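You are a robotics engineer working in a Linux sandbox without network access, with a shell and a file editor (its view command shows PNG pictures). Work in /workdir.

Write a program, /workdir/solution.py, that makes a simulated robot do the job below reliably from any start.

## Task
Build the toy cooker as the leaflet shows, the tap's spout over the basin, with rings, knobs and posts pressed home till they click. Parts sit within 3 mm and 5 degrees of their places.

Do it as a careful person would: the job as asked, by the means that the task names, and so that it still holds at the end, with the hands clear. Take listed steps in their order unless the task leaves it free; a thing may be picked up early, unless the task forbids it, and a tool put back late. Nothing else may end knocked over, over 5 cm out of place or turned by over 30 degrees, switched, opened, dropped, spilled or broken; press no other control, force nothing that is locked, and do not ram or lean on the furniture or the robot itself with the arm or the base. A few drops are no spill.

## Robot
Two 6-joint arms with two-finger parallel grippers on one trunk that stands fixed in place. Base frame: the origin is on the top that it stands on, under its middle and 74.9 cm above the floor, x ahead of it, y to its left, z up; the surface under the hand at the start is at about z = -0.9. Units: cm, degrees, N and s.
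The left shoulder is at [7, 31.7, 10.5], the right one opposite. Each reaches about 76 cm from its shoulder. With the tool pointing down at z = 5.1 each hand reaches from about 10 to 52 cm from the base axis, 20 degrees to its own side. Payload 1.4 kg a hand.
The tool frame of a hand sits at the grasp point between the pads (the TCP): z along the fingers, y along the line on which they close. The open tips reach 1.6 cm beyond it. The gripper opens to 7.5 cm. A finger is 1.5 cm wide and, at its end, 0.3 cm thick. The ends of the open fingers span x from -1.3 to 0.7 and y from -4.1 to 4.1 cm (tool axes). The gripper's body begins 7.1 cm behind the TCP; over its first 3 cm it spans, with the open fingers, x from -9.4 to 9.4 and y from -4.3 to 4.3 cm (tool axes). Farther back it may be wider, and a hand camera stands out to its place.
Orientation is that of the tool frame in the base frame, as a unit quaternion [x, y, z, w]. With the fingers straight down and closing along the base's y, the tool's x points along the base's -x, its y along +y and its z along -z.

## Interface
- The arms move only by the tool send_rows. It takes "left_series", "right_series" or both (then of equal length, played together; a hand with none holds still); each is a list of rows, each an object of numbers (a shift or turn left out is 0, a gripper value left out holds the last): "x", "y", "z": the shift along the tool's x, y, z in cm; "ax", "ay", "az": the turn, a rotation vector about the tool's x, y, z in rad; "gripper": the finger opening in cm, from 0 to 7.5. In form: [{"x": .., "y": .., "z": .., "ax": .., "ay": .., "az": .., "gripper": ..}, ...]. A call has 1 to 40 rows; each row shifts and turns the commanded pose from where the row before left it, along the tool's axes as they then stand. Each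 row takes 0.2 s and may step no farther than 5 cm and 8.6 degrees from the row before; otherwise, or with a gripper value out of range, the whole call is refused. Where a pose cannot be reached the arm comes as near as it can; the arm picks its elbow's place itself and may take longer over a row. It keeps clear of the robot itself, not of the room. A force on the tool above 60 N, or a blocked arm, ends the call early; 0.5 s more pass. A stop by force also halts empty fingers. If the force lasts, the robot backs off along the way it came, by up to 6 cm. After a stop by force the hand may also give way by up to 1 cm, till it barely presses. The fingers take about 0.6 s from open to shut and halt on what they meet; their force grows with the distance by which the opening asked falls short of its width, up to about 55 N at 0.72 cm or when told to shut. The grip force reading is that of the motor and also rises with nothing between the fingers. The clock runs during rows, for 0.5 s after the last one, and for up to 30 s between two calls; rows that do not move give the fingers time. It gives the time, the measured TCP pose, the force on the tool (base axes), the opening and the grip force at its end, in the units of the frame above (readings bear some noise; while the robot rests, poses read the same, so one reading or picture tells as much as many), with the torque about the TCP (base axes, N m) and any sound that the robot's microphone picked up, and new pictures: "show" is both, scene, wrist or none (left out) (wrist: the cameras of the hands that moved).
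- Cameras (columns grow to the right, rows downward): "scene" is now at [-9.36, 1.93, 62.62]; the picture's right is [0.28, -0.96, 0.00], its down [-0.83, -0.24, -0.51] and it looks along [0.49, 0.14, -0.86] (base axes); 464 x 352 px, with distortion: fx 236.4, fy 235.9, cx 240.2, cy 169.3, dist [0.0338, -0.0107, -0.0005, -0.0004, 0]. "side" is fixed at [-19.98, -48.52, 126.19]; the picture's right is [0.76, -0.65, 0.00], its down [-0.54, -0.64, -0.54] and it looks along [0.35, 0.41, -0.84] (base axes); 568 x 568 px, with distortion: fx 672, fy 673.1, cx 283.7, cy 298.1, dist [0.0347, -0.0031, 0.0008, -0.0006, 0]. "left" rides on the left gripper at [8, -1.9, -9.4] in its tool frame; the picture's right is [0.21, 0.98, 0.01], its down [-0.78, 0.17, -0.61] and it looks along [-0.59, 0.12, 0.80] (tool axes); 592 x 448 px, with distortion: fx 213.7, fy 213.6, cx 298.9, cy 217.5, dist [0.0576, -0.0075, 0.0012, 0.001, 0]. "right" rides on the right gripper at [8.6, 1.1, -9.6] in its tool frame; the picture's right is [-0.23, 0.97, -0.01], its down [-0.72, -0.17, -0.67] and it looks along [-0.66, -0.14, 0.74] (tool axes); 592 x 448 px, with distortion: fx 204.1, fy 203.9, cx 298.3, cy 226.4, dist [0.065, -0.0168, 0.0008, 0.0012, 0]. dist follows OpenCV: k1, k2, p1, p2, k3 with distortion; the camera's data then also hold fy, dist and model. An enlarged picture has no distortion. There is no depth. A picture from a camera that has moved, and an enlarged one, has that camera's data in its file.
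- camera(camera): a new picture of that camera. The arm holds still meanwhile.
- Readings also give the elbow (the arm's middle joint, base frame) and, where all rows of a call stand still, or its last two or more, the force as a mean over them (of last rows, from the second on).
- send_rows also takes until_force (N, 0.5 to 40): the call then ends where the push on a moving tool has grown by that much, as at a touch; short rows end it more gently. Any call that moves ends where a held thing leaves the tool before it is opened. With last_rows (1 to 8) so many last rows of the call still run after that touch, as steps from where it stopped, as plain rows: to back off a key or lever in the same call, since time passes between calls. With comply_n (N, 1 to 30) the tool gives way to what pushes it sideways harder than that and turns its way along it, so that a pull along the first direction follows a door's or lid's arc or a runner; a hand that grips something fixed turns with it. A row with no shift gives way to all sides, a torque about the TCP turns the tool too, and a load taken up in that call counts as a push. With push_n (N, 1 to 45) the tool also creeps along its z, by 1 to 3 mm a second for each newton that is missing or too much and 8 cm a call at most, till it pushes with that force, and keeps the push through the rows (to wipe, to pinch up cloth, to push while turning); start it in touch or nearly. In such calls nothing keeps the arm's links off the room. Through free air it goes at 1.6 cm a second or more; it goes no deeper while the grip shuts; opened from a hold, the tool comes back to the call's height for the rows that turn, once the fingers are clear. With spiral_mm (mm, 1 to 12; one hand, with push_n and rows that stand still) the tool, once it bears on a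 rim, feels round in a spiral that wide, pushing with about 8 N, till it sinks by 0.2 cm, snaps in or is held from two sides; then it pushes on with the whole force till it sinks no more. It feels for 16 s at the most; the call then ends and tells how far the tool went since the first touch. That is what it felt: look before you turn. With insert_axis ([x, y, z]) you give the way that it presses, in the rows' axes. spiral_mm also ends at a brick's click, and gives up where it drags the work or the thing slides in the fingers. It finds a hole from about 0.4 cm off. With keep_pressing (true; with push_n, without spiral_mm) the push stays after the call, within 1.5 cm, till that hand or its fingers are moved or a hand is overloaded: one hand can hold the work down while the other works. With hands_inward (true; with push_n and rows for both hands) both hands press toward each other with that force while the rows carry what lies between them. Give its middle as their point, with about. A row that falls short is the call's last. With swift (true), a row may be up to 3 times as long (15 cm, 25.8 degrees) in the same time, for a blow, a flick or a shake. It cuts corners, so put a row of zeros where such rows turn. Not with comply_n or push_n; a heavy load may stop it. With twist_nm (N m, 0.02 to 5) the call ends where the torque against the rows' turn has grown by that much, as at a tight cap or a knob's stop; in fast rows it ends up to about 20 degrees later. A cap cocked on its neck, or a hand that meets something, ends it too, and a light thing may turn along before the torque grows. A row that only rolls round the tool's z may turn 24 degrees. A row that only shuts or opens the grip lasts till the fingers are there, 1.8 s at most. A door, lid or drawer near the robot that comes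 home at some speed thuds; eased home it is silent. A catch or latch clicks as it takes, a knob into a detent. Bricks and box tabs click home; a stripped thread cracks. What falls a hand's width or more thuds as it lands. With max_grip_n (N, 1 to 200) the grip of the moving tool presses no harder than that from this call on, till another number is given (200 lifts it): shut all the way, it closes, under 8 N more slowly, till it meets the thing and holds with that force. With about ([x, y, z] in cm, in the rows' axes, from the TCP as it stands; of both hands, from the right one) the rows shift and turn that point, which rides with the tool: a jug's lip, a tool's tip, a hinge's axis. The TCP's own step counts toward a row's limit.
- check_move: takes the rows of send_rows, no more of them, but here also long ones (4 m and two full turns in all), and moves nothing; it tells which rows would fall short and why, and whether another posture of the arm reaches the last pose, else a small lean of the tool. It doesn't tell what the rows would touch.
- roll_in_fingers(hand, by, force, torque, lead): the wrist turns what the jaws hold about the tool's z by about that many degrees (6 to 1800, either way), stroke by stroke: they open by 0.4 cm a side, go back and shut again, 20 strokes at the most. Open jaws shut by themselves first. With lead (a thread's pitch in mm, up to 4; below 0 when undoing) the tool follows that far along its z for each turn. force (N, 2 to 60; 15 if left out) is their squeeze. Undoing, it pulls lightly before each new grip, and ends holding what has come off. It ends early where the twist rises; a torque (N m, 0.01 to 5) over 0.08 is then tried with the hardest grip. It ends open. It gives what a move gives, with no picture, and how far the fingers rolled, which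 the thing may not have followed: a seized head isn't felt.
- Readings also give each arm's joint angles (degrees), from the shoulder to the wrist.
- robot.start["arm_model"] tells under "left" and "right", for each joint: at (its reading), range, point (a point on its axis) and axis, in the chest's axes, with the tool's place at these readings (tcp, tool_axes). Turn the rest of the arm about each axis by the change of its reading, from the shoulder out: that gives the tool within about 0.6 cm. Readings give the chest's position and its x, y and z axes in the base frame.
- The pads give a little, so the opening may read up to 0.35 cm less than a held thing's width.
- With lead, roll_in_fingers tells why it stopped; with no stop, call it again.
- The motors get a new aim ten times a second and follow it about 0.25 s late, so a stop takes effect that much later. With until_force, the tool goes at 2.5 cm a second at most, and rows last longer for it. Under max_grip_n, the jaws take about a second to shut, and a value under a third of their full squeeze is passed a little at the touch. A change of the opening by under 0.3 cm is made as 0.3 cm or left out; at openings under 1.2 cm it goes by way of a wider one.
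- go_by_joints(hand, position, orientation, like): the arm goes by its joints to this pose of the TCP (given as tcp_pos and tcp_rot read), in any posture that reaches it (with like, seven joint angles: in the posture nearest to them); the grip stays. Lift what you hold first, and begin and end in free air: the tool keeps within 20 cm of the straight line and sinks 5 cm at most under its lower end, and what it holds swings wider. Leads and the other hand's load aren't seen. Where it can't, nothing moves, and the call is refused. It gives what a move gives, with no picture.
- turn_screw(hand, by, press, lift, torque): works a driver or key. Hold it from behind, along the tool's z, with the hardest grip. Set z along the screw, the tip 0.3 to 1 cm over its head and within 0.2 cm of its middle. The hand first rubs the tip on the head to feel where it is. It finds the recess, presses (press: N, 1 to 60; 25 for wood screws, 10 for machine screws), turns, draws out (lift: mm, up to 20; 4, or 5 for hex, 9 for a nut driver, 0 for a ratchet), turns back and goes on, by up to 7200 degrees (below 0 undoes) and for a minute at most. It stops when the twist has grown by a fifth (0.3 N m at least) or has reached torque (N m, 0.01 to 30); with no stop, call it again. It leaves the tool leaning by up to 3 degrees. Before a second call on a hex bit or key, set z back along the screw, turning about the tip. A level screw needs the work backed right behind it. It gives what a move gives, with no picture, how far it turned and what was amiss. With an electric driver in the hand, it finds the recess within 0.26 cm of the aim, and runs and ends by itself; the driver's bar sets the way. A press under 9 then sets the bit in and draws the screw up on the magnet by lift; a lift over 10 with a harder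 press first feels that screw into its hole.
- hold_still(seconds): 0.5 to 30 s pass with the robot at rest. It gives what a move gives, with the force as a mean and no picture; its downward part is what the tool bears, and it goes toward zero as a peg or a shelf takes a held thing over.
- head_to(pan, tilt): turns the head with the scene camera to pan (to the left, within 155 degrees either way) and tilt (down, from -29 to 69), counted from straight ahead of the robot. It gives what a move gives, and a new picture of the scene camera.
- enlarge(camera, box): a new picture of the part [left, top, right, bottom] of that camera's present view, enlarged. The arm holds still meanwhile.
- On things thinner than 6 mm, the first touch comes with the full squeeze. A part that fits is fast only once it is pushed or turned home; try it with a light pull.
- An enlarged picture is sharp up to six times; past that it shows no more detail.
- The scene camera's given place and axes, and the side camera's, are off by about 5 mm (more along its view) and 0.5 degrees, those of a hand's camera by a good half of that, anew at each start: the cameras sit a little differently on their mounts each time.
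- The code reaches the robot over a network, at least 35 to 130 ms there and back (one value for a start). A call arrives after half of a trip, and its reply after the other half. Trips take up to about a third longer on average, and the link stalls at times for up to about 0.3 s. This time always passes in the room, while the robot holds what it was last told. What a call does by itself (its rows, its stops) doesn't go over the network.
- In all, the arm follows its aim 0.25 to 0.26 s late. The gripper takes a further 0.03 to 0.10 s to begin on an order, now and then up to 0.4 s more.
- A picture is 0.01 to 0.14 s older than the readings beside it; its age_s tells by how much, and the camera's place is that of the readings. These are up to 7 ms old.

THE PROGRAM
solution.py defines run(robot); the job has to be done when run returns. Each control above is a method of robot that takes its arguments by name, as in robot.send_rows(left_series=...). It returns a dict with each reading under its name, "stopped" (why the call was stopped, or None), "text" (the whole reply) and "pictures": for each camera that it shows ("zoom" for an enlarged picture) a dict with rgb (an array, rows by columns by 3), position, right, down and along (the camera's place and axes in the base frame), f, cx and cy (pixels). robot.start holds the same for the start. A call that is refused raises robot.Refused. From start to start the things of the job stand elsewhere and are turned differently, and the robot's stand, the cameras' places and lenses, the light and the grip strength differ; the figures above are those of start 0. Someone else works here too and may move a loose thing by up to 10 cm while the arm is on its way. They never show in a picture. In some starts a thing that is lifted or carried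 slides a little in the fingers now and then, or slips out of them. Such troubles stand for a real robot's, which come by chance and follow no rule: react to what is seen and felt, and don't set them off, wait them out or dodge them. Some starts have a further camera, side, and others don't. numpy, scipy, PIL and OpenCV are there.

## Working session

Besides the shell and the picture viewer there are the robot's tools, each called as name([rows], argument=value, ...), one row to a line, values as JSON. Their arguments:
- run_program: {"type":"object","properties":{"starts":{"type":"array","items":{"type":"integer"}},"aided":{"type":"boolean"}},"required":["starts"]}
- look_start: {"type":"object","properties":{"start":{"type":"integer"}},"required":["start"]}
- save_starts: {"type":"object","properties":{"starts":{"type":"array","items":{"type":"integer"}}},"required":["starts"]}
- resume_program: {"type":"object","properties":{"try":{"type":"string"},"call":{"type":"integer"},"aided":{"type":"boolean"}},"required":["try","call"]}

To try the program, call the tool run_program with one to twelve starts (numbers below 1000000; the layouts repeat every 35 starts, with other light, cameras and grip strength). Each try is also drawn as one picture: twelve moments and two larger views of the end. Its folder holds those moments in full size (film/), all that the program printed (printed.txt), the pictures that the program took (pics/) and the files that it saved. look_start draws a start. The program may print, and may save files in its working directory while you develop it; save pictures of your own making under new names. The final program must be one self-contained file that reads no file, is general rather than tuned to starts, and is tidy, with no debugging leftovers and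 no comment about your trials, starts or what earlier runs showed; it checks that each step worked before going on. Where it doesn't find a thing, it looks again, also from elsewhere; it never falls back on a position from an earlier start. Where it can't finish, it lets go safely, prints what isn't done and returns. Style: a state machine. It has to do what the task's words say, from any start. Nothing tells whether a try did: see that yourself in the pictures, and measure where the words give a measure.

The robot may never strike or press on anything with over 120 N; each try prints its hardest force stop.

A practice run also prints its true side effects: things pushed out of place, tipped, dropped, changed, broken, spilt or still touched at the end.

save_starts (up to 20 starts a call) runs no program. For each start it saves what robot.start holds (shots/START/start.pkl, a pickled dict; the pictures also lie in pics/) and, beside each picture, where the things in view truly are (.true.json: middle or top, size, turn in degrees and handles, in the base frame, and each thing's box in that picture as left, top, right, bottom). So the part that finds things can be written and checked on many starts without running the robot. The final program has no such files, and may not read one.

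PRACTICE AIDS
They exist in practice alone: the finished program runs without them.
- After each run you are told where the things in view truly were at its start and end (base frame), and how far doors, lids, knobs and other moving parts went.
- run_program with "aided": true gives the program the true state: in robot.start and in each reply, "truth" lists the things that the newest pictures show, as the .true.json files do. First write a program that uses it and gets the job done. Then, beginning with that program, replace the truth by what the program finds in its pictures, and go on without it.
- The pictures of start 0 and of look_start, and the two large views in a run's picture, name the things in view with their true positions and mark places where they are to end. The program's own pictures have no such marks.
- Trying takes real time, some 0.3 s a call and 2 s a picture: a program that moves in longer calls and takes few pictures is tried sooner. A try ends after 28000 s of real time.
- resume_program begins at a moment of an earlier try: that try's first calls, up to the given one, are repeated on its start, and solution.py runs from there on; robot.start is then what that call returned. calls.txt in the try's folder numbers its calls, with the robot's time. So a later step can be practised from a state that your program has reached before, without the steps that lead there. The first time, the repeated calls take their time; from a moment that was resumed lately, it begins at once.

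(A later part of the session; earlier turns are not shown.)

```bash
cd /workdir && cat src/c_vision.py
```

```text
# ---------------------------------------------------------------- pictures

class Lens:
    def __init__(self, data):
        self.focal = np.array([data["f"], data.get("fy", data["f"])])
        self.centre = np.array([data["cx"], data["cy"]]) - 0.5
        self.warp = np.array(data.get("dist", np.zeros(5)), float)
        self.size = np.array(data["rgb"].shape[1::-1])

    def project(self, points):
        """The pixels of points that are given in the camera's frame."""
        u = points[..., :2] / np.maximum(points[..., 2:], 0.3)
        if self.warp.any():
            k1, k2, p1, p2 = self.warp[:4]
            r2 = np.minimum(u[..., :1] ** 2 + u[..., 1:] ** 2, 3.5)
            u = u * (1 + r2 * (k1 + r2 * k2) + 2 * np.clip(u @ [[p2], [p1]], -0.01, 0.01)) + r2 * (p2, p1)
        return u * self.focal + self.centre

    def holds(self, pixels, border=3):
        return ((pixels > border) & (pixels < self.size - 1 - border)).all(-1)


def given_pose(data):
    u, _, v = np.linalg.svd(np.array([data["right"], data["down"], data["along"]]).T)
    pose = shift(*data["position"])
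    pose[:3, :3] = u @ v
    return pose


def hidden(points, eye, solids, slack=0.04):
    """Which points lie behind one of the convex solids."""
    out = np.zeros(len(points), bool)
    for planes in solids:
        height = points @ planes[:, :3].T + planes[:, 3] + slack
        climb = (eye - points) @ planes[:, :3].T + 1e-9
        share = -height / climb
        out |= np.where(climb < 0, share, 0).max(1).clip(0) < np.where(climb > 0, share, 1).min(1).clip(None, 1)
    return out


def behind_balls(points, centres, radii):
    """Which points, seen from the origin, lie behind one of the balls."""
    along = (unit(points) @ centres.T).clip(0, length(points)[:, None])
    return (length(unit(points)[:, None] * along[..., None] - centres) < radii).any(1)


def lookup(image, pixels):
    """The values at the nearest pixels; zero beyond the border."""
    columns, rows = np.moveaxis((pixels + 1.5).clip(0, np.add(image.shape[:-3:-1], -1)).astype(int), -1, 0)
    return image[..., rows, columns]


class Picture(Lens):
    """One picture; pose is that of its camera as far as it is known, and the robot's bulk is in the camera's frame."""

    def __init__(self, data, pose, hulls, balls):
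        super().__init__(data)
        self.rgb, self.pose, self.hulls, self.balls = data["rgb"], pose, hulls, balls
        self.given = given_pose(data)
        self.solids = [ConvexHull(hull).equations for hull in hulls]
        self.maps = {}

    def pixels(self, points):
        return self.project(carry(inverse(self.pose), points))

    def behind_robot(self, points):
        """Which points, given in the camera's frame, the robot hides."""
        return behind_balls(points, self.balls[:, :3], self.balls[:, 3]) | hidden(points, np.zeros(3), self.solids)

    def covered(self, things, grow=0.0):
        """Which pixels show the robot or one of the things."""
        out, view = np.zeros(self.size[::-1], np.uint8), inverse(self.pose)
        shapes = self.hulls + [carry(view @ thing.pose, middle + (half + grow) * CUBE)
                               for thing in things for middle, half in thing.kind.boxes]
        for centre, radius in zip(self.balls[:, :3], self.balls[:, 3]):
            shapes.append(centre + halo(centre) * (radius + grow))
        for corners in shapes:
            if corners[:, 2].min() > 1:
                cv2.fillConvexPoly(out, cv2.convexHull(np.round(self.project(corners)).astype(np.int32)), 1)
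        return out > 0

    def colour(self, name):
        """How much each pixel has that colour, from 0 to 1, with a blank border for lookup."""
        if "table" not in self.maps:
            red, green, blue = np.log(cv2.GaussianBlur(self.rgb, (0, 0), 0.7) + np.float32(10)).transpose(2, 0, 1)
            a, b, v = red - green, blue - green, (red + green + blue) / 3
            greens = ((a < -0.07) & (b < -0.04) & (b > -0.5) & (v > 3.8))[::3, ::3]
            usual = [np.median(np.append(m[::3, ::3][greens], [typical] * 200))
                     for m, typical in ((a, -0.22), (b, -0.22), (v, 4.7))]
            da, db, dv = a - usual[0], b - usual[1], v - usual[2]
            table = ramp(np.hypot(da, db / 1.4), 0.12, 0.07) * ramp(dv, -0.85, -0.6) * ramp(dv, 0.5, 0.35)
            pale = ramp(a, 0.24, 0.14) * ramp(b, -0.36, -0.26) * ramp(b, 0.16, 0.08)
            self.maps.update({key: np.pad(value.astype(np.float32), 1) for key, value in dict(
                table=table, red=ramp(a, 0.38, 0.62), blue=ramp(b - a, 0.25, 0.45) * ramp(b, 0.04, 0.16),
                wood=ramp(a, -0.03, 0.04) * ramp(a, 0.6, 0.45) * ramp(a - b, 0.12, 0.3),
                striped=np.maximum(ramp(a, 0.12, 0.4), 0.8 * ramp(dv, -0.5, -0.8)),
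                grey=pale * ramp(da, 0.04, 0.12) * ramp(dv, -0.6, -0.3),
                metal=pale * np.maximum(ramp(da, 0.03, 0.12), ramp(abs(dv), 0.3, 0.6)),
                teal=ramp(a, -0.03, -0.1) * ramp(db - da, 0.04, 0.09) * ramp(dv, -0.25, -0.05)).items()})
        return self.maps[name]

    def edges(self, level):
        """The strength of edges across eight directions in the picture halved that many times."""
        if level not in self.maps:
            image = self.rgb.astype(np.float32)
            for _ in range(level):
                image = cv2.pyrDown(image)
            image = cv2.GaussianBlur(image, (0, 0), 1.1)
            dx, dy = (cv2.Sobel(image, cv2.CV_32F, *d) / (image.mean(2, keepdims=True) + 40) for d in ((1, 0), (0, 1)))
            xx, xy, yy = ((p * q).sum(2) for p, q in ((dx, dx), (dx, dy), (dy, dy)))
            across = np.array([np.sqrt(abs(np.cos(a) ** 2 * xx + np.sin(2 * a) * xy + np.sin(a) ** 2 * yy))
                               for a in np.arange(8) * np.pi / 8], np.float32)
            sharp = np.maximum(across - np.roll(across, 4, 0), 0)
            self.maps[level] = np.pad(sharp / (sharp + 0.3), ((0, 0), (1, 1), (1, 1)))
        return self.maps[level]

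    def seek(self, pixels, normals, reach):
        """How far the next edge lies along each normal, and how clear it is, from 0 to 1."""
        if "light" not in self.maps:
            self.maps["light"] = cv2.GaussianBlur((self.rgb / np.float32(255)) ** 2.2, (0, 0), 0.7)
        steps = np.arange(-int(reach.max()) - 2, int(reach.max()) + 3)
        light = 0
        for aside in (-1.5, 0, 1.5):
            u = (pixels + aside * normals[:, ::-1] * (1, -1))[:, None] + steps[:, None] * normals[:, None]
            light = light + cv2.remap(self.maps["light"], u.astype(np.float32), None, cv2.INTER_CUBIC,
                                      borderMode=cv2.BORDER_REPLICATE).clip(0) / 3
        slope = length(light[:, 2:] - light[:, :-2])
        shade = light ** 0.45
        contrast = length(shade[:, 3:-1] - shade[:, 1:-3]) / (shade[:, 2:-2].mean(2) + 0.16)
        before, at, after = slope[:, :-2], slope[:, 1:-1], slope[:, 2:]
        near = np.exp(-(steps[2:-2] / reach[:, None]) ** 2) * (abs(steps[2:-2]) <= reach[:, None])
        merit = np.where((at >= before) & (at > after), np.minimum(contrast, 0.25) * near, 0)
        best = np.arange(len(pixels)), merit.argmax(1)
        fine = (before - after)[best] / np.minimum(2 * (before - 2 * at + after)[best], -1e-9)
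        return steps[2:-2][best[1]] + fine.clip(-0.5, 0.5), ramp(contrast[best], 0.025, 0.11) * (merit[best] > 0)


def halo(toward, count=12):
    """Unit vectors all round a line of sight."""
    first = unit(np.cross(toward, (0.13, 0.99, 0.01)))[..., None, :]
    angles = np.arange(count)[:, None] * 2 * np.pi / count
    return np.cos(angles) * first + np.sin(angles) * np.cross(unit(toward)[..., None, :], first)


def colour_match(picture, kind, seen, colours=None):
    """How well the colours on and round a part suit it at the poses seen[...] in the camera's frame."""
    colours, middle = picture.colour(kind.colour) if colours is None else colours, carry(seen, kind.middle[None])
    inside = lookup(colours, picture.project(carry(seen, kind.skin))).mean(-1)
    around = middle + 1.1 * kind.radius * halo(middle[..., 0, :]) if kind.radius < 6 else carry(seen, kind.skirt)
    return inside - lookup(colours, picture.project(around)).sum(-1) / max(around.shape[-2], 1)


# ---------------------------------------------------------------- fitting outlines to pictures

class Play:
    """How things or cameras may be off together: the spreads of shifts along, and turns about, a frame's axes."""

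    def __init__(self, members, frame, shifts, degrees):
        self.members, self.frame = members, frame
        self.spreads = np.r_[np.broadcast_to(shifts, 3), np.broadcast_to(degrees, 3) * DEG]


class Fit:
    """Moves things and cameras within their plays till the things' outlines lie on the edges in the pictures."""

    def __init__(self, pictures, things, plays, others=()):
        self.pictures, self.things, self.plays = pictures, things, plays
        self.others = things + [thing for thing in others if thing not in things]
        self.start = {member: member.pose for member in pictures + things + sum((p.members for p in plays), [])}
        self.free = np.concatenate([play.spreads for play in plays]) > 0
        self.values = np.zeros(len(self.free))          # in units of the spreads
        self.knowledge, self.matches = None, {}

    def pose_of(self, member, values):
        pose = self.start[member]
        for i, play in list(enumerate(self.plays))[::-1]:
            if member in play.members:
                pose = play.frame @ twist(values[..., 6 * i:6 * i + 6] * play.spreads) @ inverse(play.frame) @ pose
        return np.broadcast_to(pose, values.shape[:-1] + (4, 4))

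    def seen(self, picture, thing, values):
        return inverse(self.pose_of(picture, values)) @ self.pose_of(thing, values)

    def adopt(self, values):
        self.values = values
        for member in self.start:
            member.pose = np.array(self.pose_of(member, values))

    def undo(self):
        self.adopt(0 * self.values)

    def sights(self, things, most):
        """For each picture and thing, the points of its outline in view and the edge's normals in the picture."""
        for picture, thing in itertools.product(self.pictures, things):
            seen = inverse(picture.pose) @ thing.pose
            points, directions = thing.kind.outline(inverse(seen)[:3, 3])
            there = carry(seen, points)
            pixels = picture.project(there)
            along = picture.project(carry(seen, points + 0.01 * directions)) - pixels
            keep = np.flatnonzero(picture.holds(pixels) & (there[:, 2] > 2)
                                  & (length(along) * there[:, 2] > 0.002 * picture.focal[0]))
            keep = keep[~picture.behind_robot(there[keep])]
            for other in self.others:
                view = inverse(other.pose) @ picture.pose
                if length(other.middle - thing.middle) < other.kind.radius + thing.kind.radius + 15:
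                    keep = keep[~hidden(carry(view, there[keep]), view[:3, 3], other.kind.solids)]
            keep = keep[::len(keep) // most + 1]
            if len(keep) > 3:
                yield picture, thing, points[keep], unit(along[keep, ::-1] * (1, -1))

    def search(self, things, rounds=8, count=400):
        """Tries poses at random, ever closer round the best ones."""
        moved = np.repeat([any(m in things + self.pictures for m in play.members) for play in self.plays], 6)
        spread, mean = np.diag(1.0 * (self.free & moved)), self.values
        for i in range(rounds):
            self.adopt(mean)
            trials = mean + RANDOM.normal(size=(count * (2 if i == 0 else 1), len(mean))) @ spread
            scores = -(trials ** 2).sum(1) / 2
            sights = list(self.sights(things, 130))
            for picture, thing, points, normals in sights:
                seen = self.seen(picture, thing, trials)
                pixels = picture.project(carry(seen, points))
                scatter = np.median(length(pixels[:40] - pixels[:40].mean(0)))
                across = np.ptp(np.median(pixels[:40], 0), axis=0).max()
                level = int(np.clip(np.log2(min(scatter / 2.5, across / 14) + 1e-3), 0, 3))
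                edges = picture.edges(level)
                ways = np.round(np.arctan2(normals[:, 1], normals[:, 0]) * 8 / np.pi).astype(int) % 8
                columns, rows = (pixels / 2 ** level + 1.5).clip(0, np.add(edges.shape[:0:-1], -1)).astype(int).T
                match = edges[ways[:, None], rows, columns].mean(0)
                match += 0.5 * colour_match(picture, thing.kind, seen)
                scores += 90 * match * min(len(points) / 40, 1) / len(sights) ** 0.5
            best = trials[np.argsort(-scores)[:count // 16]]
            weights = np.linspace(1, 0.1, len(best))
            mean = weights @ best / weights.sum()
            variances, axes = np.linalg.eigh(0.85 * np.cov(best.T) + 0.15 * spread.T @ spread)
            spread = (axes * np.sqrt(variances.clip(0))).T
        self.adopt(mean)
        return self

    def polish(self, reach=0.25, rounds=6):
        """Draws each outline to the edges that lie within reach (cm) of it."""
        nudges = np.vstack([0 * self.values, 1e-3 * np.eye(len(self.values))])
        for i in range(rounds):
            if i % 3 == 0:
                sights = list(self.sights(self.things, 400))
            rows, misses, weights, owners = [np.zeros((0, len(self.values)))], [[]], [[]], []
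            for picture, thing, points, normals in sights:
                there = carry(self.seen(picture, thing, self.values + nudges), points)
                pixels, per_cm = picture.project(there), picture.focal[0] / there[0, :, 2]
                offsets, clear = picture.seek(pixels[0], normals, np.clip(reach * 0.7 ** i * per_cm, 2, 14))
                noise = np.hypot(0.6, 0.025 * per_cm)
                rows.append(((pixels[1:] - pixels[0]) * normals).sum(-1).T * 1e3 / noise[:, None])
                misses.append(offsets / noise)
                weights.append(clear)
                owners += [thing] * len(points)
            rows, misses, weights = np.vstack(rows), np.concatenate(misses), np.concatenate(weights)
            step = 0 * self.values
            for slack in np.array([3, 2, 1.3, 1]) * max(2 * 0.7 ** i, 0.8):
                trust = weights / (1 + ((misses - rows @ step) / slack) ** 2) ** 2
                self.knowledge = 0.4 * rows.T @ (trust[:, None] * rows)
                step = np.linalg.solve(self.knowledge + np.eye(len(step)), 0.4 * rows.T @ (trust * misses) - self.values)
            self.adopt(self.values + step)
        met = weights * np.exp(-(misses - rows @ step) ** 2 / 2)
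        self.matches = {thing: met[[owner is thing for owner in owners]] for thing in self.things}
        return self

    def quality(self, thing):
        """The share of a thing's outline in view that lies on edges; small where little of it shows."""
        return self.matches[thing].sum() / (len(self.matches[thing]) + 8)

    def colour(self, thing):
        return max(colour_match(picture, thing.kind, inverse(picture.pose) @ thing.pose) for picture in self.pictures)
```

```bash
cd /workdir && cat src/d_arm.py
```

```text
# ---------------------------------------------------------------- the head and the arms

class Camera:
    """What the head and the hands share; both tell the true pose of their camera from the one that is given."""

    def __init__(self, robot, room, name):
        self.robot, self.room, self.name = robot, room, name
        self.lens = Lens(robot.start["pictures"][name])
        self.mount_error = np.zeros(6)
        self.slack = np.zeros(6)                        # where each joint lies in its backlash, from -1 to 1

    def develop(self, data):
        pose = self.true_pose(given_pose(data), self.slack)
        view = inverse(pose)
        hulls = [carry(view, np.add(middle, half * CUBE)) for middle, half in ROBOT_BOXES[:6]]
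        balls = [np.c_[carry(view, MAST_BALLS[:, :3]), MAST_BALLS[:, 3]]]
        for arm in self.room.arms:
            centres, radii = arm.balls(arm.q[None], arm.opening)
            balls.append(np.c_[carry(view, centres[0]), radii + 0.3][-7 if arm is self else 0:])
            hulls += [carry(inverse(self.mount) if arm is self else view @ arm.tool, hull)
                      for hull in hand_hulls(arm.opening)]
        return Picture(data, pose, hulls, np.vstack(balls))

    def look(self):
        return self.develop(self.robot.camera(camera=self.name)["pictures"][self.name])

    def zoom(self, points, margin):
        """An enlarged picture of these points with a margin (cm) round them."""
        there = carry(inverse(self.pose), points)
        there = there[there[:, 2] > min(2, there[:, 2].max() - 1)]
        pixels = self.lens.project(there[:, None] + margin * halo(there)).reshape(-1, 2).clip(0, self.lens.size)
        size = np.clip(np.ptp(pixels, axis=0), self.lens.size[0] / 7, self.lens.size)
        low = np.clip((pixels.min(0) + pixels.max(0) - size) / 2, 0, self.lens.size - size)
        reply = self.robot.enlarge(camera=self.name, box=[int(v) for v in (*low, *(low + size))])
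        return self.develop(reply["pictures"]["zoom"])


class Head(Camera):
    def __init__(self, robot, room):
        super().__init__(robot, room, "scene")
        self.given = given_pose(robot.start["pictures"]["scene"])

    @property
    def pose(self):
        return self.true_pose(self.given, self.slack)

    def true_pose(self, given, _slack):
        return given @ twist(self.mount_error)

    def turn_to(self, pan, tilt):
        data = self.robot.head_to(pan=float(pan), tilt=float(tilt))["pictures"]["scene"]
        self.given = given_pose(data)
        return self.develop(data)

    def look_round(self):
        return [self.turn_to(pan, 56) for pan in (50, -50, 0)]

    def zoom(self, points, margin):
        """Turns first if the points are out of view, or show better past the arms from another angle."""
        x, y, z = points.mean(0) - NECK
        angles = grid(np.arctan2(y, x) / DEG + np.array([0, 15, -15, 30, -30, 45, -45, 60, -60]),
                      np.arctan2(-z, np.hypot(x, y)) / DEG + np.array([0, 15])).clip((-150, 0), (150, 68))
        poses = [self.pose, *shift(*NECK) @ turn(Z, angles[:, 0] * DEG) @ turn(Y, angles[:, 1] * DEG) @ NECK_TO_EYE]
        centres, radii = (np.concatenate(column, -2 + i) for i, column in
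                          enumerate(zip(*[arm.balls(arm.q[None], arm.opening) for arm in self.room.arms])))
        shares = []
        for view in inverse(np.array(poses)):
            there = carry(view, points)
            shares.append((self.lens.holds(self.lens.project(there), 6 + 3 * margin)
                           & ~behind_balls(there, carry(view, centres[0]), radii + 1)).mean())
        if max(shares) > shares[0] + 0.1:
            self.turn_to(*angles[np.argmax(shares) - 1])
        return super().zoom(points, margin)


class Arm(Camera):
    """An arm with its hand and camera. Poses and joint angles are the true ones unless they are called read or given."""

    def __init__(self, robot, room, side):
        super().__init__(robot, room, side)
        self.side, self.load, self.grip = side, None, None
        self.base = self.given_base = shift(*ARM_BASES[side])
        self.offsets, self.sag, self.backlash, self.read_q = np.zeros(6), SAG, BACKLASH, np.zeros(6)
        self.read(robot.start)
        self.command = self.read_q                      # the posture of the commanded pose
        self.aim, self.lead = self.q, np.zeros(6)       # the posture wanted, and by how much the command leads it
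        self.given_mount = inverse(tool_at(self.base, self.read_q)) @ given_pose(robot.start["pictures"][side])
        self.hand, self.clicks = hand_balls(self.given_mount[:3, 3]), 0

    # -- where it is

    def read(self, reply):
        pose = shift(*reply[self.side + "_tcp_pos"])
        pose[:3, :3] = Rotation.from_quat(reply[self.side + "_tcp_rot"]).as_matrix()
        read_q = joints_for(self.given_base, pose)
        self.slack = np.clip(self.slack - (read_q - self.read_q) / (self.backlash + 1e-6), -1, 1)
        self.read_q, self.opening, self.reply = read_q, reply[self.side + "_grip_width"], reply

    def as_true(self, read_q, slack=0):
        return read_q + self.offsets + self.sag * own_weight(read_q) + self.backlash * slack

    def as_read(self, q):
        guess = 2 * q - self.as_true(q)
        return guess + q - self.as_true(guess)

    @property
    def q(self):
        return self.as_true(self.read_q, self.slack)

    @property
    def tool(self):
        return tool_at(self.base, self.q)

    @property
    def target(self):
        return tool_at(self.base, self.aim)

    @property
    def mount(self):
        return self.given_mount @ twist(self.mount_error)

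    @property
    def pose(self):
        return self.tool @ self.mount

    def true_pose(self, given, slack):
        read_q = joints_for(self.given_base, given @ inverse(self.given_mount))
        return tool_at(self.base, self.as_true(read_q, slack)) @ self.mount

    def limits(self, margin=0.0):
        return JOINT_LOW + self.offsets + margin, JOINT_HIGH + self.offsets - margin

    def open_hand(self, opening):
        """The centres of the hand's balls in the tool frame, for one or many openings."""
        return self.hand[:, :3] + np.multiply.outer(np.multiply.outer(opening / 2, self.hand[:, 4]), (0, 1, 0))

    def balls(self, q, opening, loaded=False):
        """Centres and radii of balls that cover the hand, what it holds, and the links, in postures q[n, 6]."""
        frames = links(self.base, q)
        groups = [(frames[-1], self.open_hand(opening), self.hand[:, 3])]
        if loaded and self.load:
            groups.append((frames[-1] @ self.grip, self.load.kind.balls[:, :3], self.load.kind.balls[:, 3]))
        groups += [(frames[link], balls[:, :3], balls[:, 3]) for link, balls in LINK_BALLS.items()]
        return (np.concatenate([carry(frame, centres) for frame, centres, _ in groups], 1),
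                np.concatenate([radii for _, _, radii in groups]))

    def fits(self, kind):
        """Which grasps keep all of the hand but its pads clear of the part."""
        room = box_distance(carry(kind.grasps, self.open_hand(kind.widths + 1.6)), kind.boxes) - self.hand[:, 3]
        return (room > np.where(self.hand[:, 4] == 0, 0.6, 0.1)).all(1)

    def way_up(self, tool, height):
        """Postures that lift the fingertips straight up from a pose; the hand tips where the wrist needs it."""
        way, tilt, (low, high) = [joints_for(self.base, tool)], 0.0, self.limits(1.5 * DEG)
        hinge = shift(*(tool @ shift(z=FINGER_TIP))[:3, 3]) @ turn(Z, way[0][0])
        for z in np.arange(0.5, height + 0.01, 0.5):
            tilts = tilt + np.array([0, 0.5, -0.5, 1, -1, 1.5, -1.5, 2, -2, 3, -3, 5, -5, 8, -8]) * DEG
            q = np.nan_to_num(joints_for(self.base, shift(z=z) @ hinge @ turn(Y, tilts) @ inverse(hinge) @ tool))
            good = np.flatnonzero(((q > low) & (q < high)).all(1) & (q[:, 2] > 25 * DEG))
            if len(good) == 0:
                break
            tilt = tilts[good[0]]
            way.append(q[good[0]])
        return np.array(way)

    # -- moving it

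    def call(self, rows, **options):
        self.read(self.robot.send_rows(**{self.side + "_series": rows}, **options))
        self.clicks += "click" in self.reply["text"].lower()
        if self.load:
            self.load.pose = self.tool @ self.grip

    def send(self, commands):
        """Takes the commanded pose through these read postures, one a row."""
        commands = np.vstack([self.command, commands])
        poses = tool_at(self.given_base, commands)
        self.call([dict(zip(("x", "y", "z", "ax", "ay", "az"), map(float, step)))
                   for step in untwist(inverse(poses[:-1]) @ poses[1:])])
        self.command = commands[-1]
        if self.reply["stopped"]:
            self.command = commands[length(commands - self.read_q).argmin()]
            self.aim, self.lead = self.as_true(self.command), np.zeros(6)
            raise Trouble(f"the {self.side} arm was stopped: {self.reply['stopped']}")

    def follow(self, way, pace, lead=None):
        """Moves the aim along a line of postures, easing in and out, by at most that pace (cm a row)."""
        if not np.isfinite(way).all():
            raise Trouble(f"out of the {self.side} arm's reach")
        leads = np.linspace(self.lead, self.lead if lead is None else lead, len(way) + 1)[1:]
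        line = np.vstack([self.command, np.clip(self.as_read(way) + leads, JOINT_LOW, JOINT_HIGH)])
        poses = tool_at(self.given_base, line)
        distances, angles = gap(poses[:-1], poses[1:])
        gone = np.r_[0, np.cumsum(np.max([distances, 34 * angles, 28 * abs(np.diff(line, axis=0)).max(1)], 0) + 1e-6)]
        calls = int(gone[-1] / pace / 36) + 1
        count = int(gone[-1] / pace / calls) + 4
        speeds = np.minimum(np.minimum(np.arange(count), np.arange(count)[::-1]) + 1, 4)
        for call in range(calls):
            along = gone[-1] * (call + np.cumsum(speeds) / speeds.sum()) / calls
            self.send(np.transpose([np.interp(along, gone, joint) for joint in line.T]))
        self.aim, self.lead = way[-1], leads[-1]

    def swing(self, q):
        """Goes straight by the joints."""
        self.follow(np.linspace(self.aim, q, 60)[1:], 2.6 if self.load else 4.0, np.zeros(6))

    def travel(self, q, margin=2.5):
        """Goes to a posture by a way that keeps clear of everything."""
        if abs(q - self.aim).max() > 0.5 * DEG:
            for via in self.room.path(self, q, margin):
                self.swing(via)

    def approach(self, tool, height=3.0):
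        """Travels to a pose, coming down on it from above."""
        way = self.way_up(tool, height)
        room = self.room.clearance(self, way, self.opening, loaded=True)
        way = way[:(np.minimum(room, 2.5) + 0.01 * np.arange(len(way))).argmax() + 1]
        self.travel(way[-1])
        self.settle(0.3, 1)
        self.follow(way[::-1], 1.0)
        self.settle(0.2, 1)

    def rise(self, height):
        self.follow(self.way_up(self.target, height), 1.5)

    def slide(self, tool, pace=1.0):
        """Takes the tool straight to a pose."""
        self.follow(joints_for(self.base, blend(self.target, tool, np.linspace(0, 1, 13)[1:])), pace)

    def lean(self, lead, pace=1.0):
        """Changes by how much the command leads the aim."""
        self.follow(np.tile(self.aim, (12, 1)), pace, lead)

    def settle(self, within=0.05, tries=3):
        """Makes up for what the soft joints lag behind."""
        for _ in range(tries):
            distance, angle = gap(self.tool, self.target)
            if distance + 3 * angle > within:
                self.lean(np.clip(self.lead + self.aim - self.q, -4 * DEG, 4 * DEG))

    def lead_for(self, force, point):
        """The lead with which the soft joints exert a force (N) at a point."""
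        return joint_torques(links(self.base, self.q), point, force) / STIFFNESS

    def relax(self):
        """Takes the place where the tool has got to as its aim, so that it pushes no more."""
        self.follow(np.linspace(self.aim, self.q, 12), 1.5, np.zeros(6))

    def set_jaws(self, opening, force=200):
        self.call([{"gripper": float(np.clip(opening, 0, WIDEST))}, {"x": 0.0}], max_grip_n=force)

    def resync(self):
        """Makes sure, in free air, that the robot has the commanded pose where this program thinks it is."""
        pose = tool_at(self.given_base, self.command)
        self.read(self.robot.go_by_joints(hand=self.side, position=pose[:3, 3].tolist(),
                                          orientation=Rotation.from_matrix(pose[:3, :3]).as_quat().tolist(),
                                          like=list(self.reply[self.side + "_joint angles"])))
```

```bash
cd /workdir && cat src/e_plan.py
```

```text
# ---------------------------------------------------------------- room and planning

class Thing:
    """One object of the toy; place is "table", "rest", "socket", "hand" or "home"."""

    def __init__(self, kind, pose, place="table"):
        self.kind, self.pose, self.place = kind, pose, place

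    @property
    def middle(self):
        return carry(self.pose, self.kind.middle[None])[0]


def box_distance(points, boxes):
    out = np.full(points.shape[:-1], np.inf)
    for middle, half in boxes:
        beyond = abs(points - middle) - half
        out = np.minimum(out, length(np.maximum(beyond, 0)) + np.minimum(beyond.max(-1), 0))
    return out


class Room:
    """Everything that an arm must keep clear of."""
    CORNER, CELLS = np.array([-40.0, -100.0, 0.0]), (135, 200, 40)      # the 1 cm grid of the fixed things
    FAR = 12.0

    def __init__(self):
        self.table, self.things, self.arms, self.edges = -0.4, [], [], np.zeros((0, 3))
        self.set_clutter(np.zeros(self.CELLS[:2]))

    def named(self, name):
        return [thing for thing in self.things if thing.kind.name == name]

    def at(self, *places):
        return [thing for thing in self.things if thing.place in places]

    @property
    def block(self):
        return self.named("block")[0]

    @staticmethod
    def lift_for(thing):
        """How far a part has to go straight up to come free."""
        return {"table": 2.0, "rest": 3.0, "socket": thing.kind.entry + 1}[thing.place]

    def set_clutter(self, heights):
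        """Takes the height of whatever else stands on each cell of the table."""
        self.heights = heights  #D
        free = np.arange(self.CELLS[2]) + 1 > heights[:, :, None]
        self.clutter = np.full(self.CELLS, self.FAR, np.float32)
        if not free.all():
            self.clutter[:] = np.minimum(ndimage.distance_transform_edt(free) - 0.5, self.FAR)

    def inset(self, points):
        """How far points lie inside the table's edges."""
        return np.min(-(points[..., :2] @ self.edges[:, :2].T + self.edges[:, 2]), -1, initial=99)

    def distance(self, points, skip=()):
        out = np.minimum(points[..., 2] - self.table, self.FAR)
        cells = np.moveaxis(points - self.CORNER - (0, 0, self.table), -1, 0)
        out = np.minimum(out, ndimage.map_coordinates(self.clutter, cells, order=1, mode="nearest"))
        for edge in self.edges[self.edges[:, 0] > 0.4]:                 # a wall may rise from any edge ahead
            out = np.minimum(out, -(points[..., :2] @ edge[:2] + edge[2]))
        for thing in self.things:
            if thing.place != "hand" and thing not in skip:
                near = length(points - thing.middle) < thing.kind.radius + self.FAR
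                out[near] = np.minimum(out[near], box_distance(carry(inverse(thing.pose), points[near]),
                                                               thing.kind.boxes))
        return out

    def clearance(self, arm, q, opening, skip=(), loaded=False):
        """The least room round an arm in each of the postures q[n, 6]."""
        centres, radii = arm.balls(q, opening, loaded)
        room = self.distance(centres, skip) - radii
        room[:, :4] += 0.45                                             # the fingertips work close to things
        hand = len(radii) - 9
        room[:, :hand] = np.minimum(room[:, :hand], box_distance(centres[:, :hand], ROBOT_BOXES[:4]) - radii[:hand])
        close = length(centres[..., :2] - (-8, 0)) < 24
        room[close] = np.minimum(room[close], box_distance(centres[close], ROBOT_BOXES[4:])
                                 - np.broadcast_to(radii, close.shape)[close])
        own = length(centres[:, 8:hand:2, None] - centres[:, None, -4:]) - radii[8:hand:2, None] - radii[-4:] + 1
        wrist = centres[:, hand, :2] - arm.base[:2, 3]                 # must stay ahead of the first joint's axis
        ahead = wrist[:, 0] * np.cos(q[:, 0]) + wrist[:, 1] * np.sin(q[:, 0])
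        least = np.min([room.min(1), own.min((1, 2)), 4 * (ahead - 6)], 0)
        for other in self.arms:
            if other is not arm:
                there, sizes = other.balls(other.q[None], WIDEST)
                for centre, size in zip(there[0, sizes > 2], sizes[sizes > 2]):
                    least = np.minimum(least, (length(centres[:, ::2] - centre) - radii[::2]).min(1) - size - 3)
        return least

    def path(self, arm, goal, margin=2.5):
        """Postures from the arm's own to the goal between which straight moves of the joints are free."""
        ends = np.array([arm.q, goal])
        room = self.clearance(arm, ends, arm.opening, loaded=True) - 0.15
        tips = tool_at(arm.base, ends)[:, :3, 3]

        def free(a, b):
            q = np.linspace(a, b, int(abs(b - a).max() / (2 * DEG)) + 2)
            away = length(tool_at(arm.base, q)[:, None, :3, 3] - tips)
            needed = np.minimum(margin, (room + 0.15 * away).min(1))
            return all((self.clearance(arm, q[i::3], arm.opening, loaded=True) >= needed[i::3]).all()
                       for i in range(min(3, len(q))))

        def raised(q, share):
            return q + share * (STOWED - q) * (0, 1, 1, 1, 0, 0)

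        for attempt in range(250):
            share = 0.07 * attempt if attempt < 12 else RANDOM.uniform(0, 0.7, (2, 1))
            vias = raised(ends, share) + (attempt >= 12) * RANDOM.normal(0, (0.25, 0.15, 0.2, 0.3, 0.2, 0.4), (2, 6))
            way = [ends[0], *np.clip(vias, *arm.limits(1 * DEG)), ends[1]]
            if attempt == 0:
                way = list(ends)
            if all(free(a, b) for a, b in zip(way, way[1:])):
                for i in (2, 1)[:len(way) - 2]:
                    if free(way[i - 1], way[i + 1]):
                        del way[i]
                return way[1:]
        raise Trouble(f"no free way for the {arm.side} arm")


Spot = namedtuple("Spot", "pose place lift")
Move = namedtuple("Move", "arm grasp source target")
Table = namedtuple("Table", "spot costs poses")


def jaw_room(kind, grasp, taking):
    """The opening of the jaws before they take a part, or after they let it go."""
    return np.minimum(kind.widths[grasp] + (2.4 if taking else 1.0), WIDEST)


def seat(kind, block_pose, place):
    return Spot(block_pose @ shift(*np.array(place) * kind.scale), "home", kind.entry + 0.6)


def reach_costs(arm, q):
    """A cost for each posture that grows near the joints' ends and with a stretched arm; inf if it is out."""
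    q, (low, high) = np.nan_to_num(q), arm.limits()
    spare = np.minimum(q - low, high - q).min(-1)
    costs = 1.5 * ramp(spare, 12 * DEG, 0) ** 2 + ramp(q[..., 2], 65 * DEG, 35 * DEG) + 0.12 * q[..., 5] ** 2
    return np.where((spare > 2.5 * DEG) & (q[..., 2] > 35 * DEG), costs + 0.3 * q[..., 4] ** 2, np.inf)


class Planner:
    """Chooses arms and grasps, and places to put a part down between two grasps."""

    def __init__(self, room):
        self.room = room

    def posture_costs(self, arm, tools, opening, skip=()):
        """A cost for each tool pose that grows near the joints' ends and near obstacles; inf if it is out."""
        q = joints_for(arm.base, tools)
        costs = reach_costs(arm, q)
        ok = np.isfinite(costs)
        if ok.any():
            room = self.room.clearance(arm, q[ok], np.broadcast_to(opening, ok.shape)[ok], skip)
            costs[ok] += np.where(room > 0.35, 1.2 * ramp(room, 1.8, 0.6) + 3 * ramp(room, 0.65, 0.35), np.inf)
        return costs

    def table(self, thing, spot, taking):
        """For each arm and grasp the cost of working at a spot, and the twin of the spot's pose that gives it."""
        kind, costs, poses = thing.kind, [], []
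        twins, grasps = spot.pose @ kind.twins, np.arange(len(kind.grasps))
        tools = twins[:, None] @ kind.grasps
        low = shift(z=kind.drop * (spot.place == "home")) @ tools
        opening = np.broadcast_to(jaw_room(kind, grasps, taking), tools.shape[:2])
        for arm in self.room.arms:
            cost = np.where(arm.fits(kind) & (tools[..., 2, 2] < 0.1), 0.0, np.inf)
            for stage in (shift(z=spot.lift + 1) @ tools, low, low @ shift(z=-4), shift(z=spot.lift / 2) @ low):
                left = np.isfinite(cost)
                cost[left] = np.maximum(cost[left], self.posture_costs(arm, stage[left], opening[left], [thing]))
            costs.append(cost.min(0))
            poses.append(twins[cost.argmin(0)])
        return Table(spot, np.array(costs), np.array(poses))

    def best_move(self, thing, source, target, shunned):
        costs = source.costs + target.costs + thing.kind.costs
        for (side, grasp), count in shunned.items():
            costs[[arm.side for arm in self.room.arms].index(side), grasp] += 1.5 * count
        arm, grasp = np.unravel_index(costs.argmin(), costs.shape)
        return costs[arm, grasp], Move(self.room.arms[arm], grasp, source.poses[arm, grasp],
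                                       target.spot._replace(pose=target.poses[arm, grasp]))

    def table_spots(self, thing, count, keep_off=()):
        """Ways to put a part down on free places of the table that lie well within reach."""
        room, kind = self.room, thing.kind
        points = grid(np.arange(11, 56, 3), np.arange(-57, 66, 3), [room.table + 1.0])
        around = points[:, None] + grid(*[np.linspace(-1, 1, 7) * (kind.radius + 1.5)] * 2, [0])
        space = np.minimum(room.distance(around, [thing]), box_distance(around, ROBOT_BOXES))
        for other in keep_off:
            space = np.minimum(space, box_distance(carry(inverse(other.pose), around), other.kind.boxes) - 2)
        reach = np.array([length(points[:, :2] - base[:2]) for base in ARM_BASES.values()])
        costs = (abs(reach - 32).max(0) / 12 + ramp(reach.min(0), 26, 16) * 4 + length(points - thing.middle) / 25
                 - room.distance(points + (0, 0, 6), [thing]))
        costs[(space.min(1) < 0.95) | (room.inset(points) < kind.radius + 6)] = np.inf
        spots = []
        for _ in range(count):
            if np.isfinite(costs).any():
                point = points[costs.argmin()]
                costs[length(points - point) < 11] = np.inf
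                for lie in kind.lies:
                    if kind.round or lie[2, :3] @ thing.pose[2, :3] > 0.9:
                        yaws = [0] if kind.round and abs(lie[2, 2]) > 0.9 else np.arange(0, 360, 30) * DEG
                        spots += [Spot(shift(*point[:2], room.table) @ turn(Z, yaw) @ lie, "table", 2.0)
                                  for yaw in yaws[:len(yaws) // (1 if kind.round else len(kind.twins))]]
        return spots

    def taking(self, thing):
        return self.table(thing, Spot(thing.pose, thing.place, self.room.lift_for(thing)), True)

    def route(self, thing, goal, shunned):
        """The cost and the first move of the best way to bring a part to its goal; the cost is inf without one.

        On the way the part may be put down on the table, and the tap in its socket turned the wrong way.
        """
        start, end = self.taking(thing), self.table(thing, goal, False)
        best = self.best_move(thing, start, end, shunned)
        if best[0] > 7 and thing.place != "rest" and np.isfinite(start.costs).any() and np.isfinite(end.costs).any():
            lying = [self.table(thing, spot, True) for spot in self.table_spots(thing, 4 * (thing.place == "table"))]
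            halts = [self.table(thing, goal._replace(pose=goal.pose @ turn(Z, angle * DEG), place="socket"), False)
                     for angle in (90, 180, 270) if thing.kind.name == "tap" and thing.place == "table"]
            onward = [(0, end)] + [(self.best_move(thing, halt, end, {})[0] + 3, halt) for halt in halts]
            for table in lying + halts:
                cost, move = self.best_move(thing, start, table, shunned)
                cost += 3 + min(more + self.best_move(thing, table, to, {})[0] for more, to in onward)
                if cost < best[0]:
                    best = cost, move
        return best

    def way_aside(self, thing, keep_off, shunned):
        """The cost and the move that put a part down clear of other things."""
        start = self.taking(thing)
        return min((self.best_move(thing, start, self.table(thing, spot, True), shunned)
                    for spot in self.table_spots(thing, 5, keep_off)), key=lambda way: way[0], default=(np.inf, None))

    # -- where the block should stand

    def building_cost(self, block, pose, steps, aside=()):
        """How hard the remaining steps would be with the block at this pose; 30 counts for one out of reach."""
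        before = [(thing, thing.pose, thing.place) for thing in self.room.things]
        for thing in self.room.things:
            if thing is block or thing.place == "home":
                thing.pose = pose @ inverse(before[self.room.things.index(block)][1]) @ thing.pose
        total = 0
        for name, place in steps:
            loose = [t for t in self.room.things if t.kind.name == name and t.place != "home"]
            for thing in loose[:1]:
                goal = seat(thing.kind, pose, place)
                start, end = self.taking(thing), self.table(thing, goal, False)
                cost = self.best_move(thing, start, end, {})[0]
                if thing.place != "rest":
                    relayed = (end.costs + thing.kind.costs).min() + 3 + (0 if thing in aside else start.costs.min())
                    cost = min(cost, relayed)
                total += min(cost * (2 if name in ("post", "board", "plank") else 1), 30)
                thing.pose, thing.place = goal.pose, "home"
        for thing, old_pose, old_place in before:
            thing.pose, thing.place = old_pose, old_place
        return total

    def rough_costs(self, poses, steps):
        """A quick guess of building_cost for many poses, from the reach for the high parts alone."""
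        total = np.zeros(len(poses))
        for name, place in steps:
            for thing in [t for t in self.room.things if t.kind.name == name and t.place == "rest"][:1]:
                kind, start, best = thing.kind, self.taking(thing), np.full(len(poses), 15.0)
                goal = seat(kind, np.eye(4), place)
                for arm, costs in zip(self.room.arms, start.costs + kind.costs):
                    easy = np.argsort(costs)[:min(40, np.isfinite(costs).sum())]
                    tools = (shift(z=goal.lift + 1) @ goal.pose @ kind.twins)[:, None] @ kind.grasps[easy]
                    cost = costs[easy] + reach_costs(arm, joints_for(arm.base, poses[:, None, None] @ tools))
                    best = np.minimum(best, cost.min((1, 2), initial=np.inf))
                total += 2 * best
        return total

    def drag(self, block, pose):
        """The cost, arm and grasp to slide the block to a pose, and the loose parts that lie in its way."""
        room, kind = self.room, block.kind
        way = blend(block.pose, pose, np.linspace(0, 1, 7))
        light = [t for t in room.things if t.place == "table" and t.kind.entry]
        rim = carry(way, kind.points[kind.points[:, 2] == 0][:120:2] - (0, 0, 3))
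        space = np.minimum(room.distance(rim, light + [block]), box_distance(rim, ROBOT_BOXES)).min(1)
        if (space < np.minimum(2.3, space[0] - 0.2 + 0.5 * np.arange(7))).any() or room.inset(rim).min() < 2:
            return np.inf, None, None, []
        aside = []
        for thing in light:
            space = box_distance(carry(inverse(way) @ thing.pose, thing.kind.balls[:, :3]), kind.boxes[:1]).min(1)
            if (space < np.minimum(3.5, space[0] - 0.2 + 0.5 * np.arange(7))).any():
                aside.append(thing)
        tools = np.concatenate([way[::2], shift(z=4) @ way[::6]])[:, None] @ kind.grasps
        costs = np.array([self.posture_costs(arm, tools, WIDEST, [block] + aside).max(0) + kind.costs
                          for arm in room.arms])
        arm, grasp = np.unravel_index(costs.argmin(), costs.shape)
        return costs.min() + 3 * len(aside), room.arms[arm], grasp, aside

    def better_stand(self, block, steps):
        """A pose to which it pays to slide the block, or None if it stands well enough."""
        now = self.building_cost(block, block.pose, steps)
        moves = grid(np.arange(-16, 13, 4), np.arange(-16, 17, 4), np.arange(-75, 76, 15))
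        poses = shift(moves[:, 0], moves[:, 1]) @ block.pose @ turn(Z, moves[:, 2] * DEG)
        effort = 6 + 0.25 * length(moves[:, :2]) + 0.05 * abs(moves[:, 2])
        best, tried = (now, None), 0
        if now > 42:
            order = effort + self.rough_costs(poses, steps)
            for i in np.argsort(order):
                if tried < (5 if best[0] < 60 else 16) and np.isfinite(order[i]):
                    cost, _, _, aside = self.drag(block, poses[i])
                    if np.isfinite(cost):
                        tried += 1
                        order[length((moves - moves[i]) / (4, 4, 15)) < 1.8] = np.inf
                        cost += effort[i] + self.building_cost(block, poses[i], steps, aside)
                        if cost < best[0]:
                            best = cost, poses[i]
        return best[1]
```

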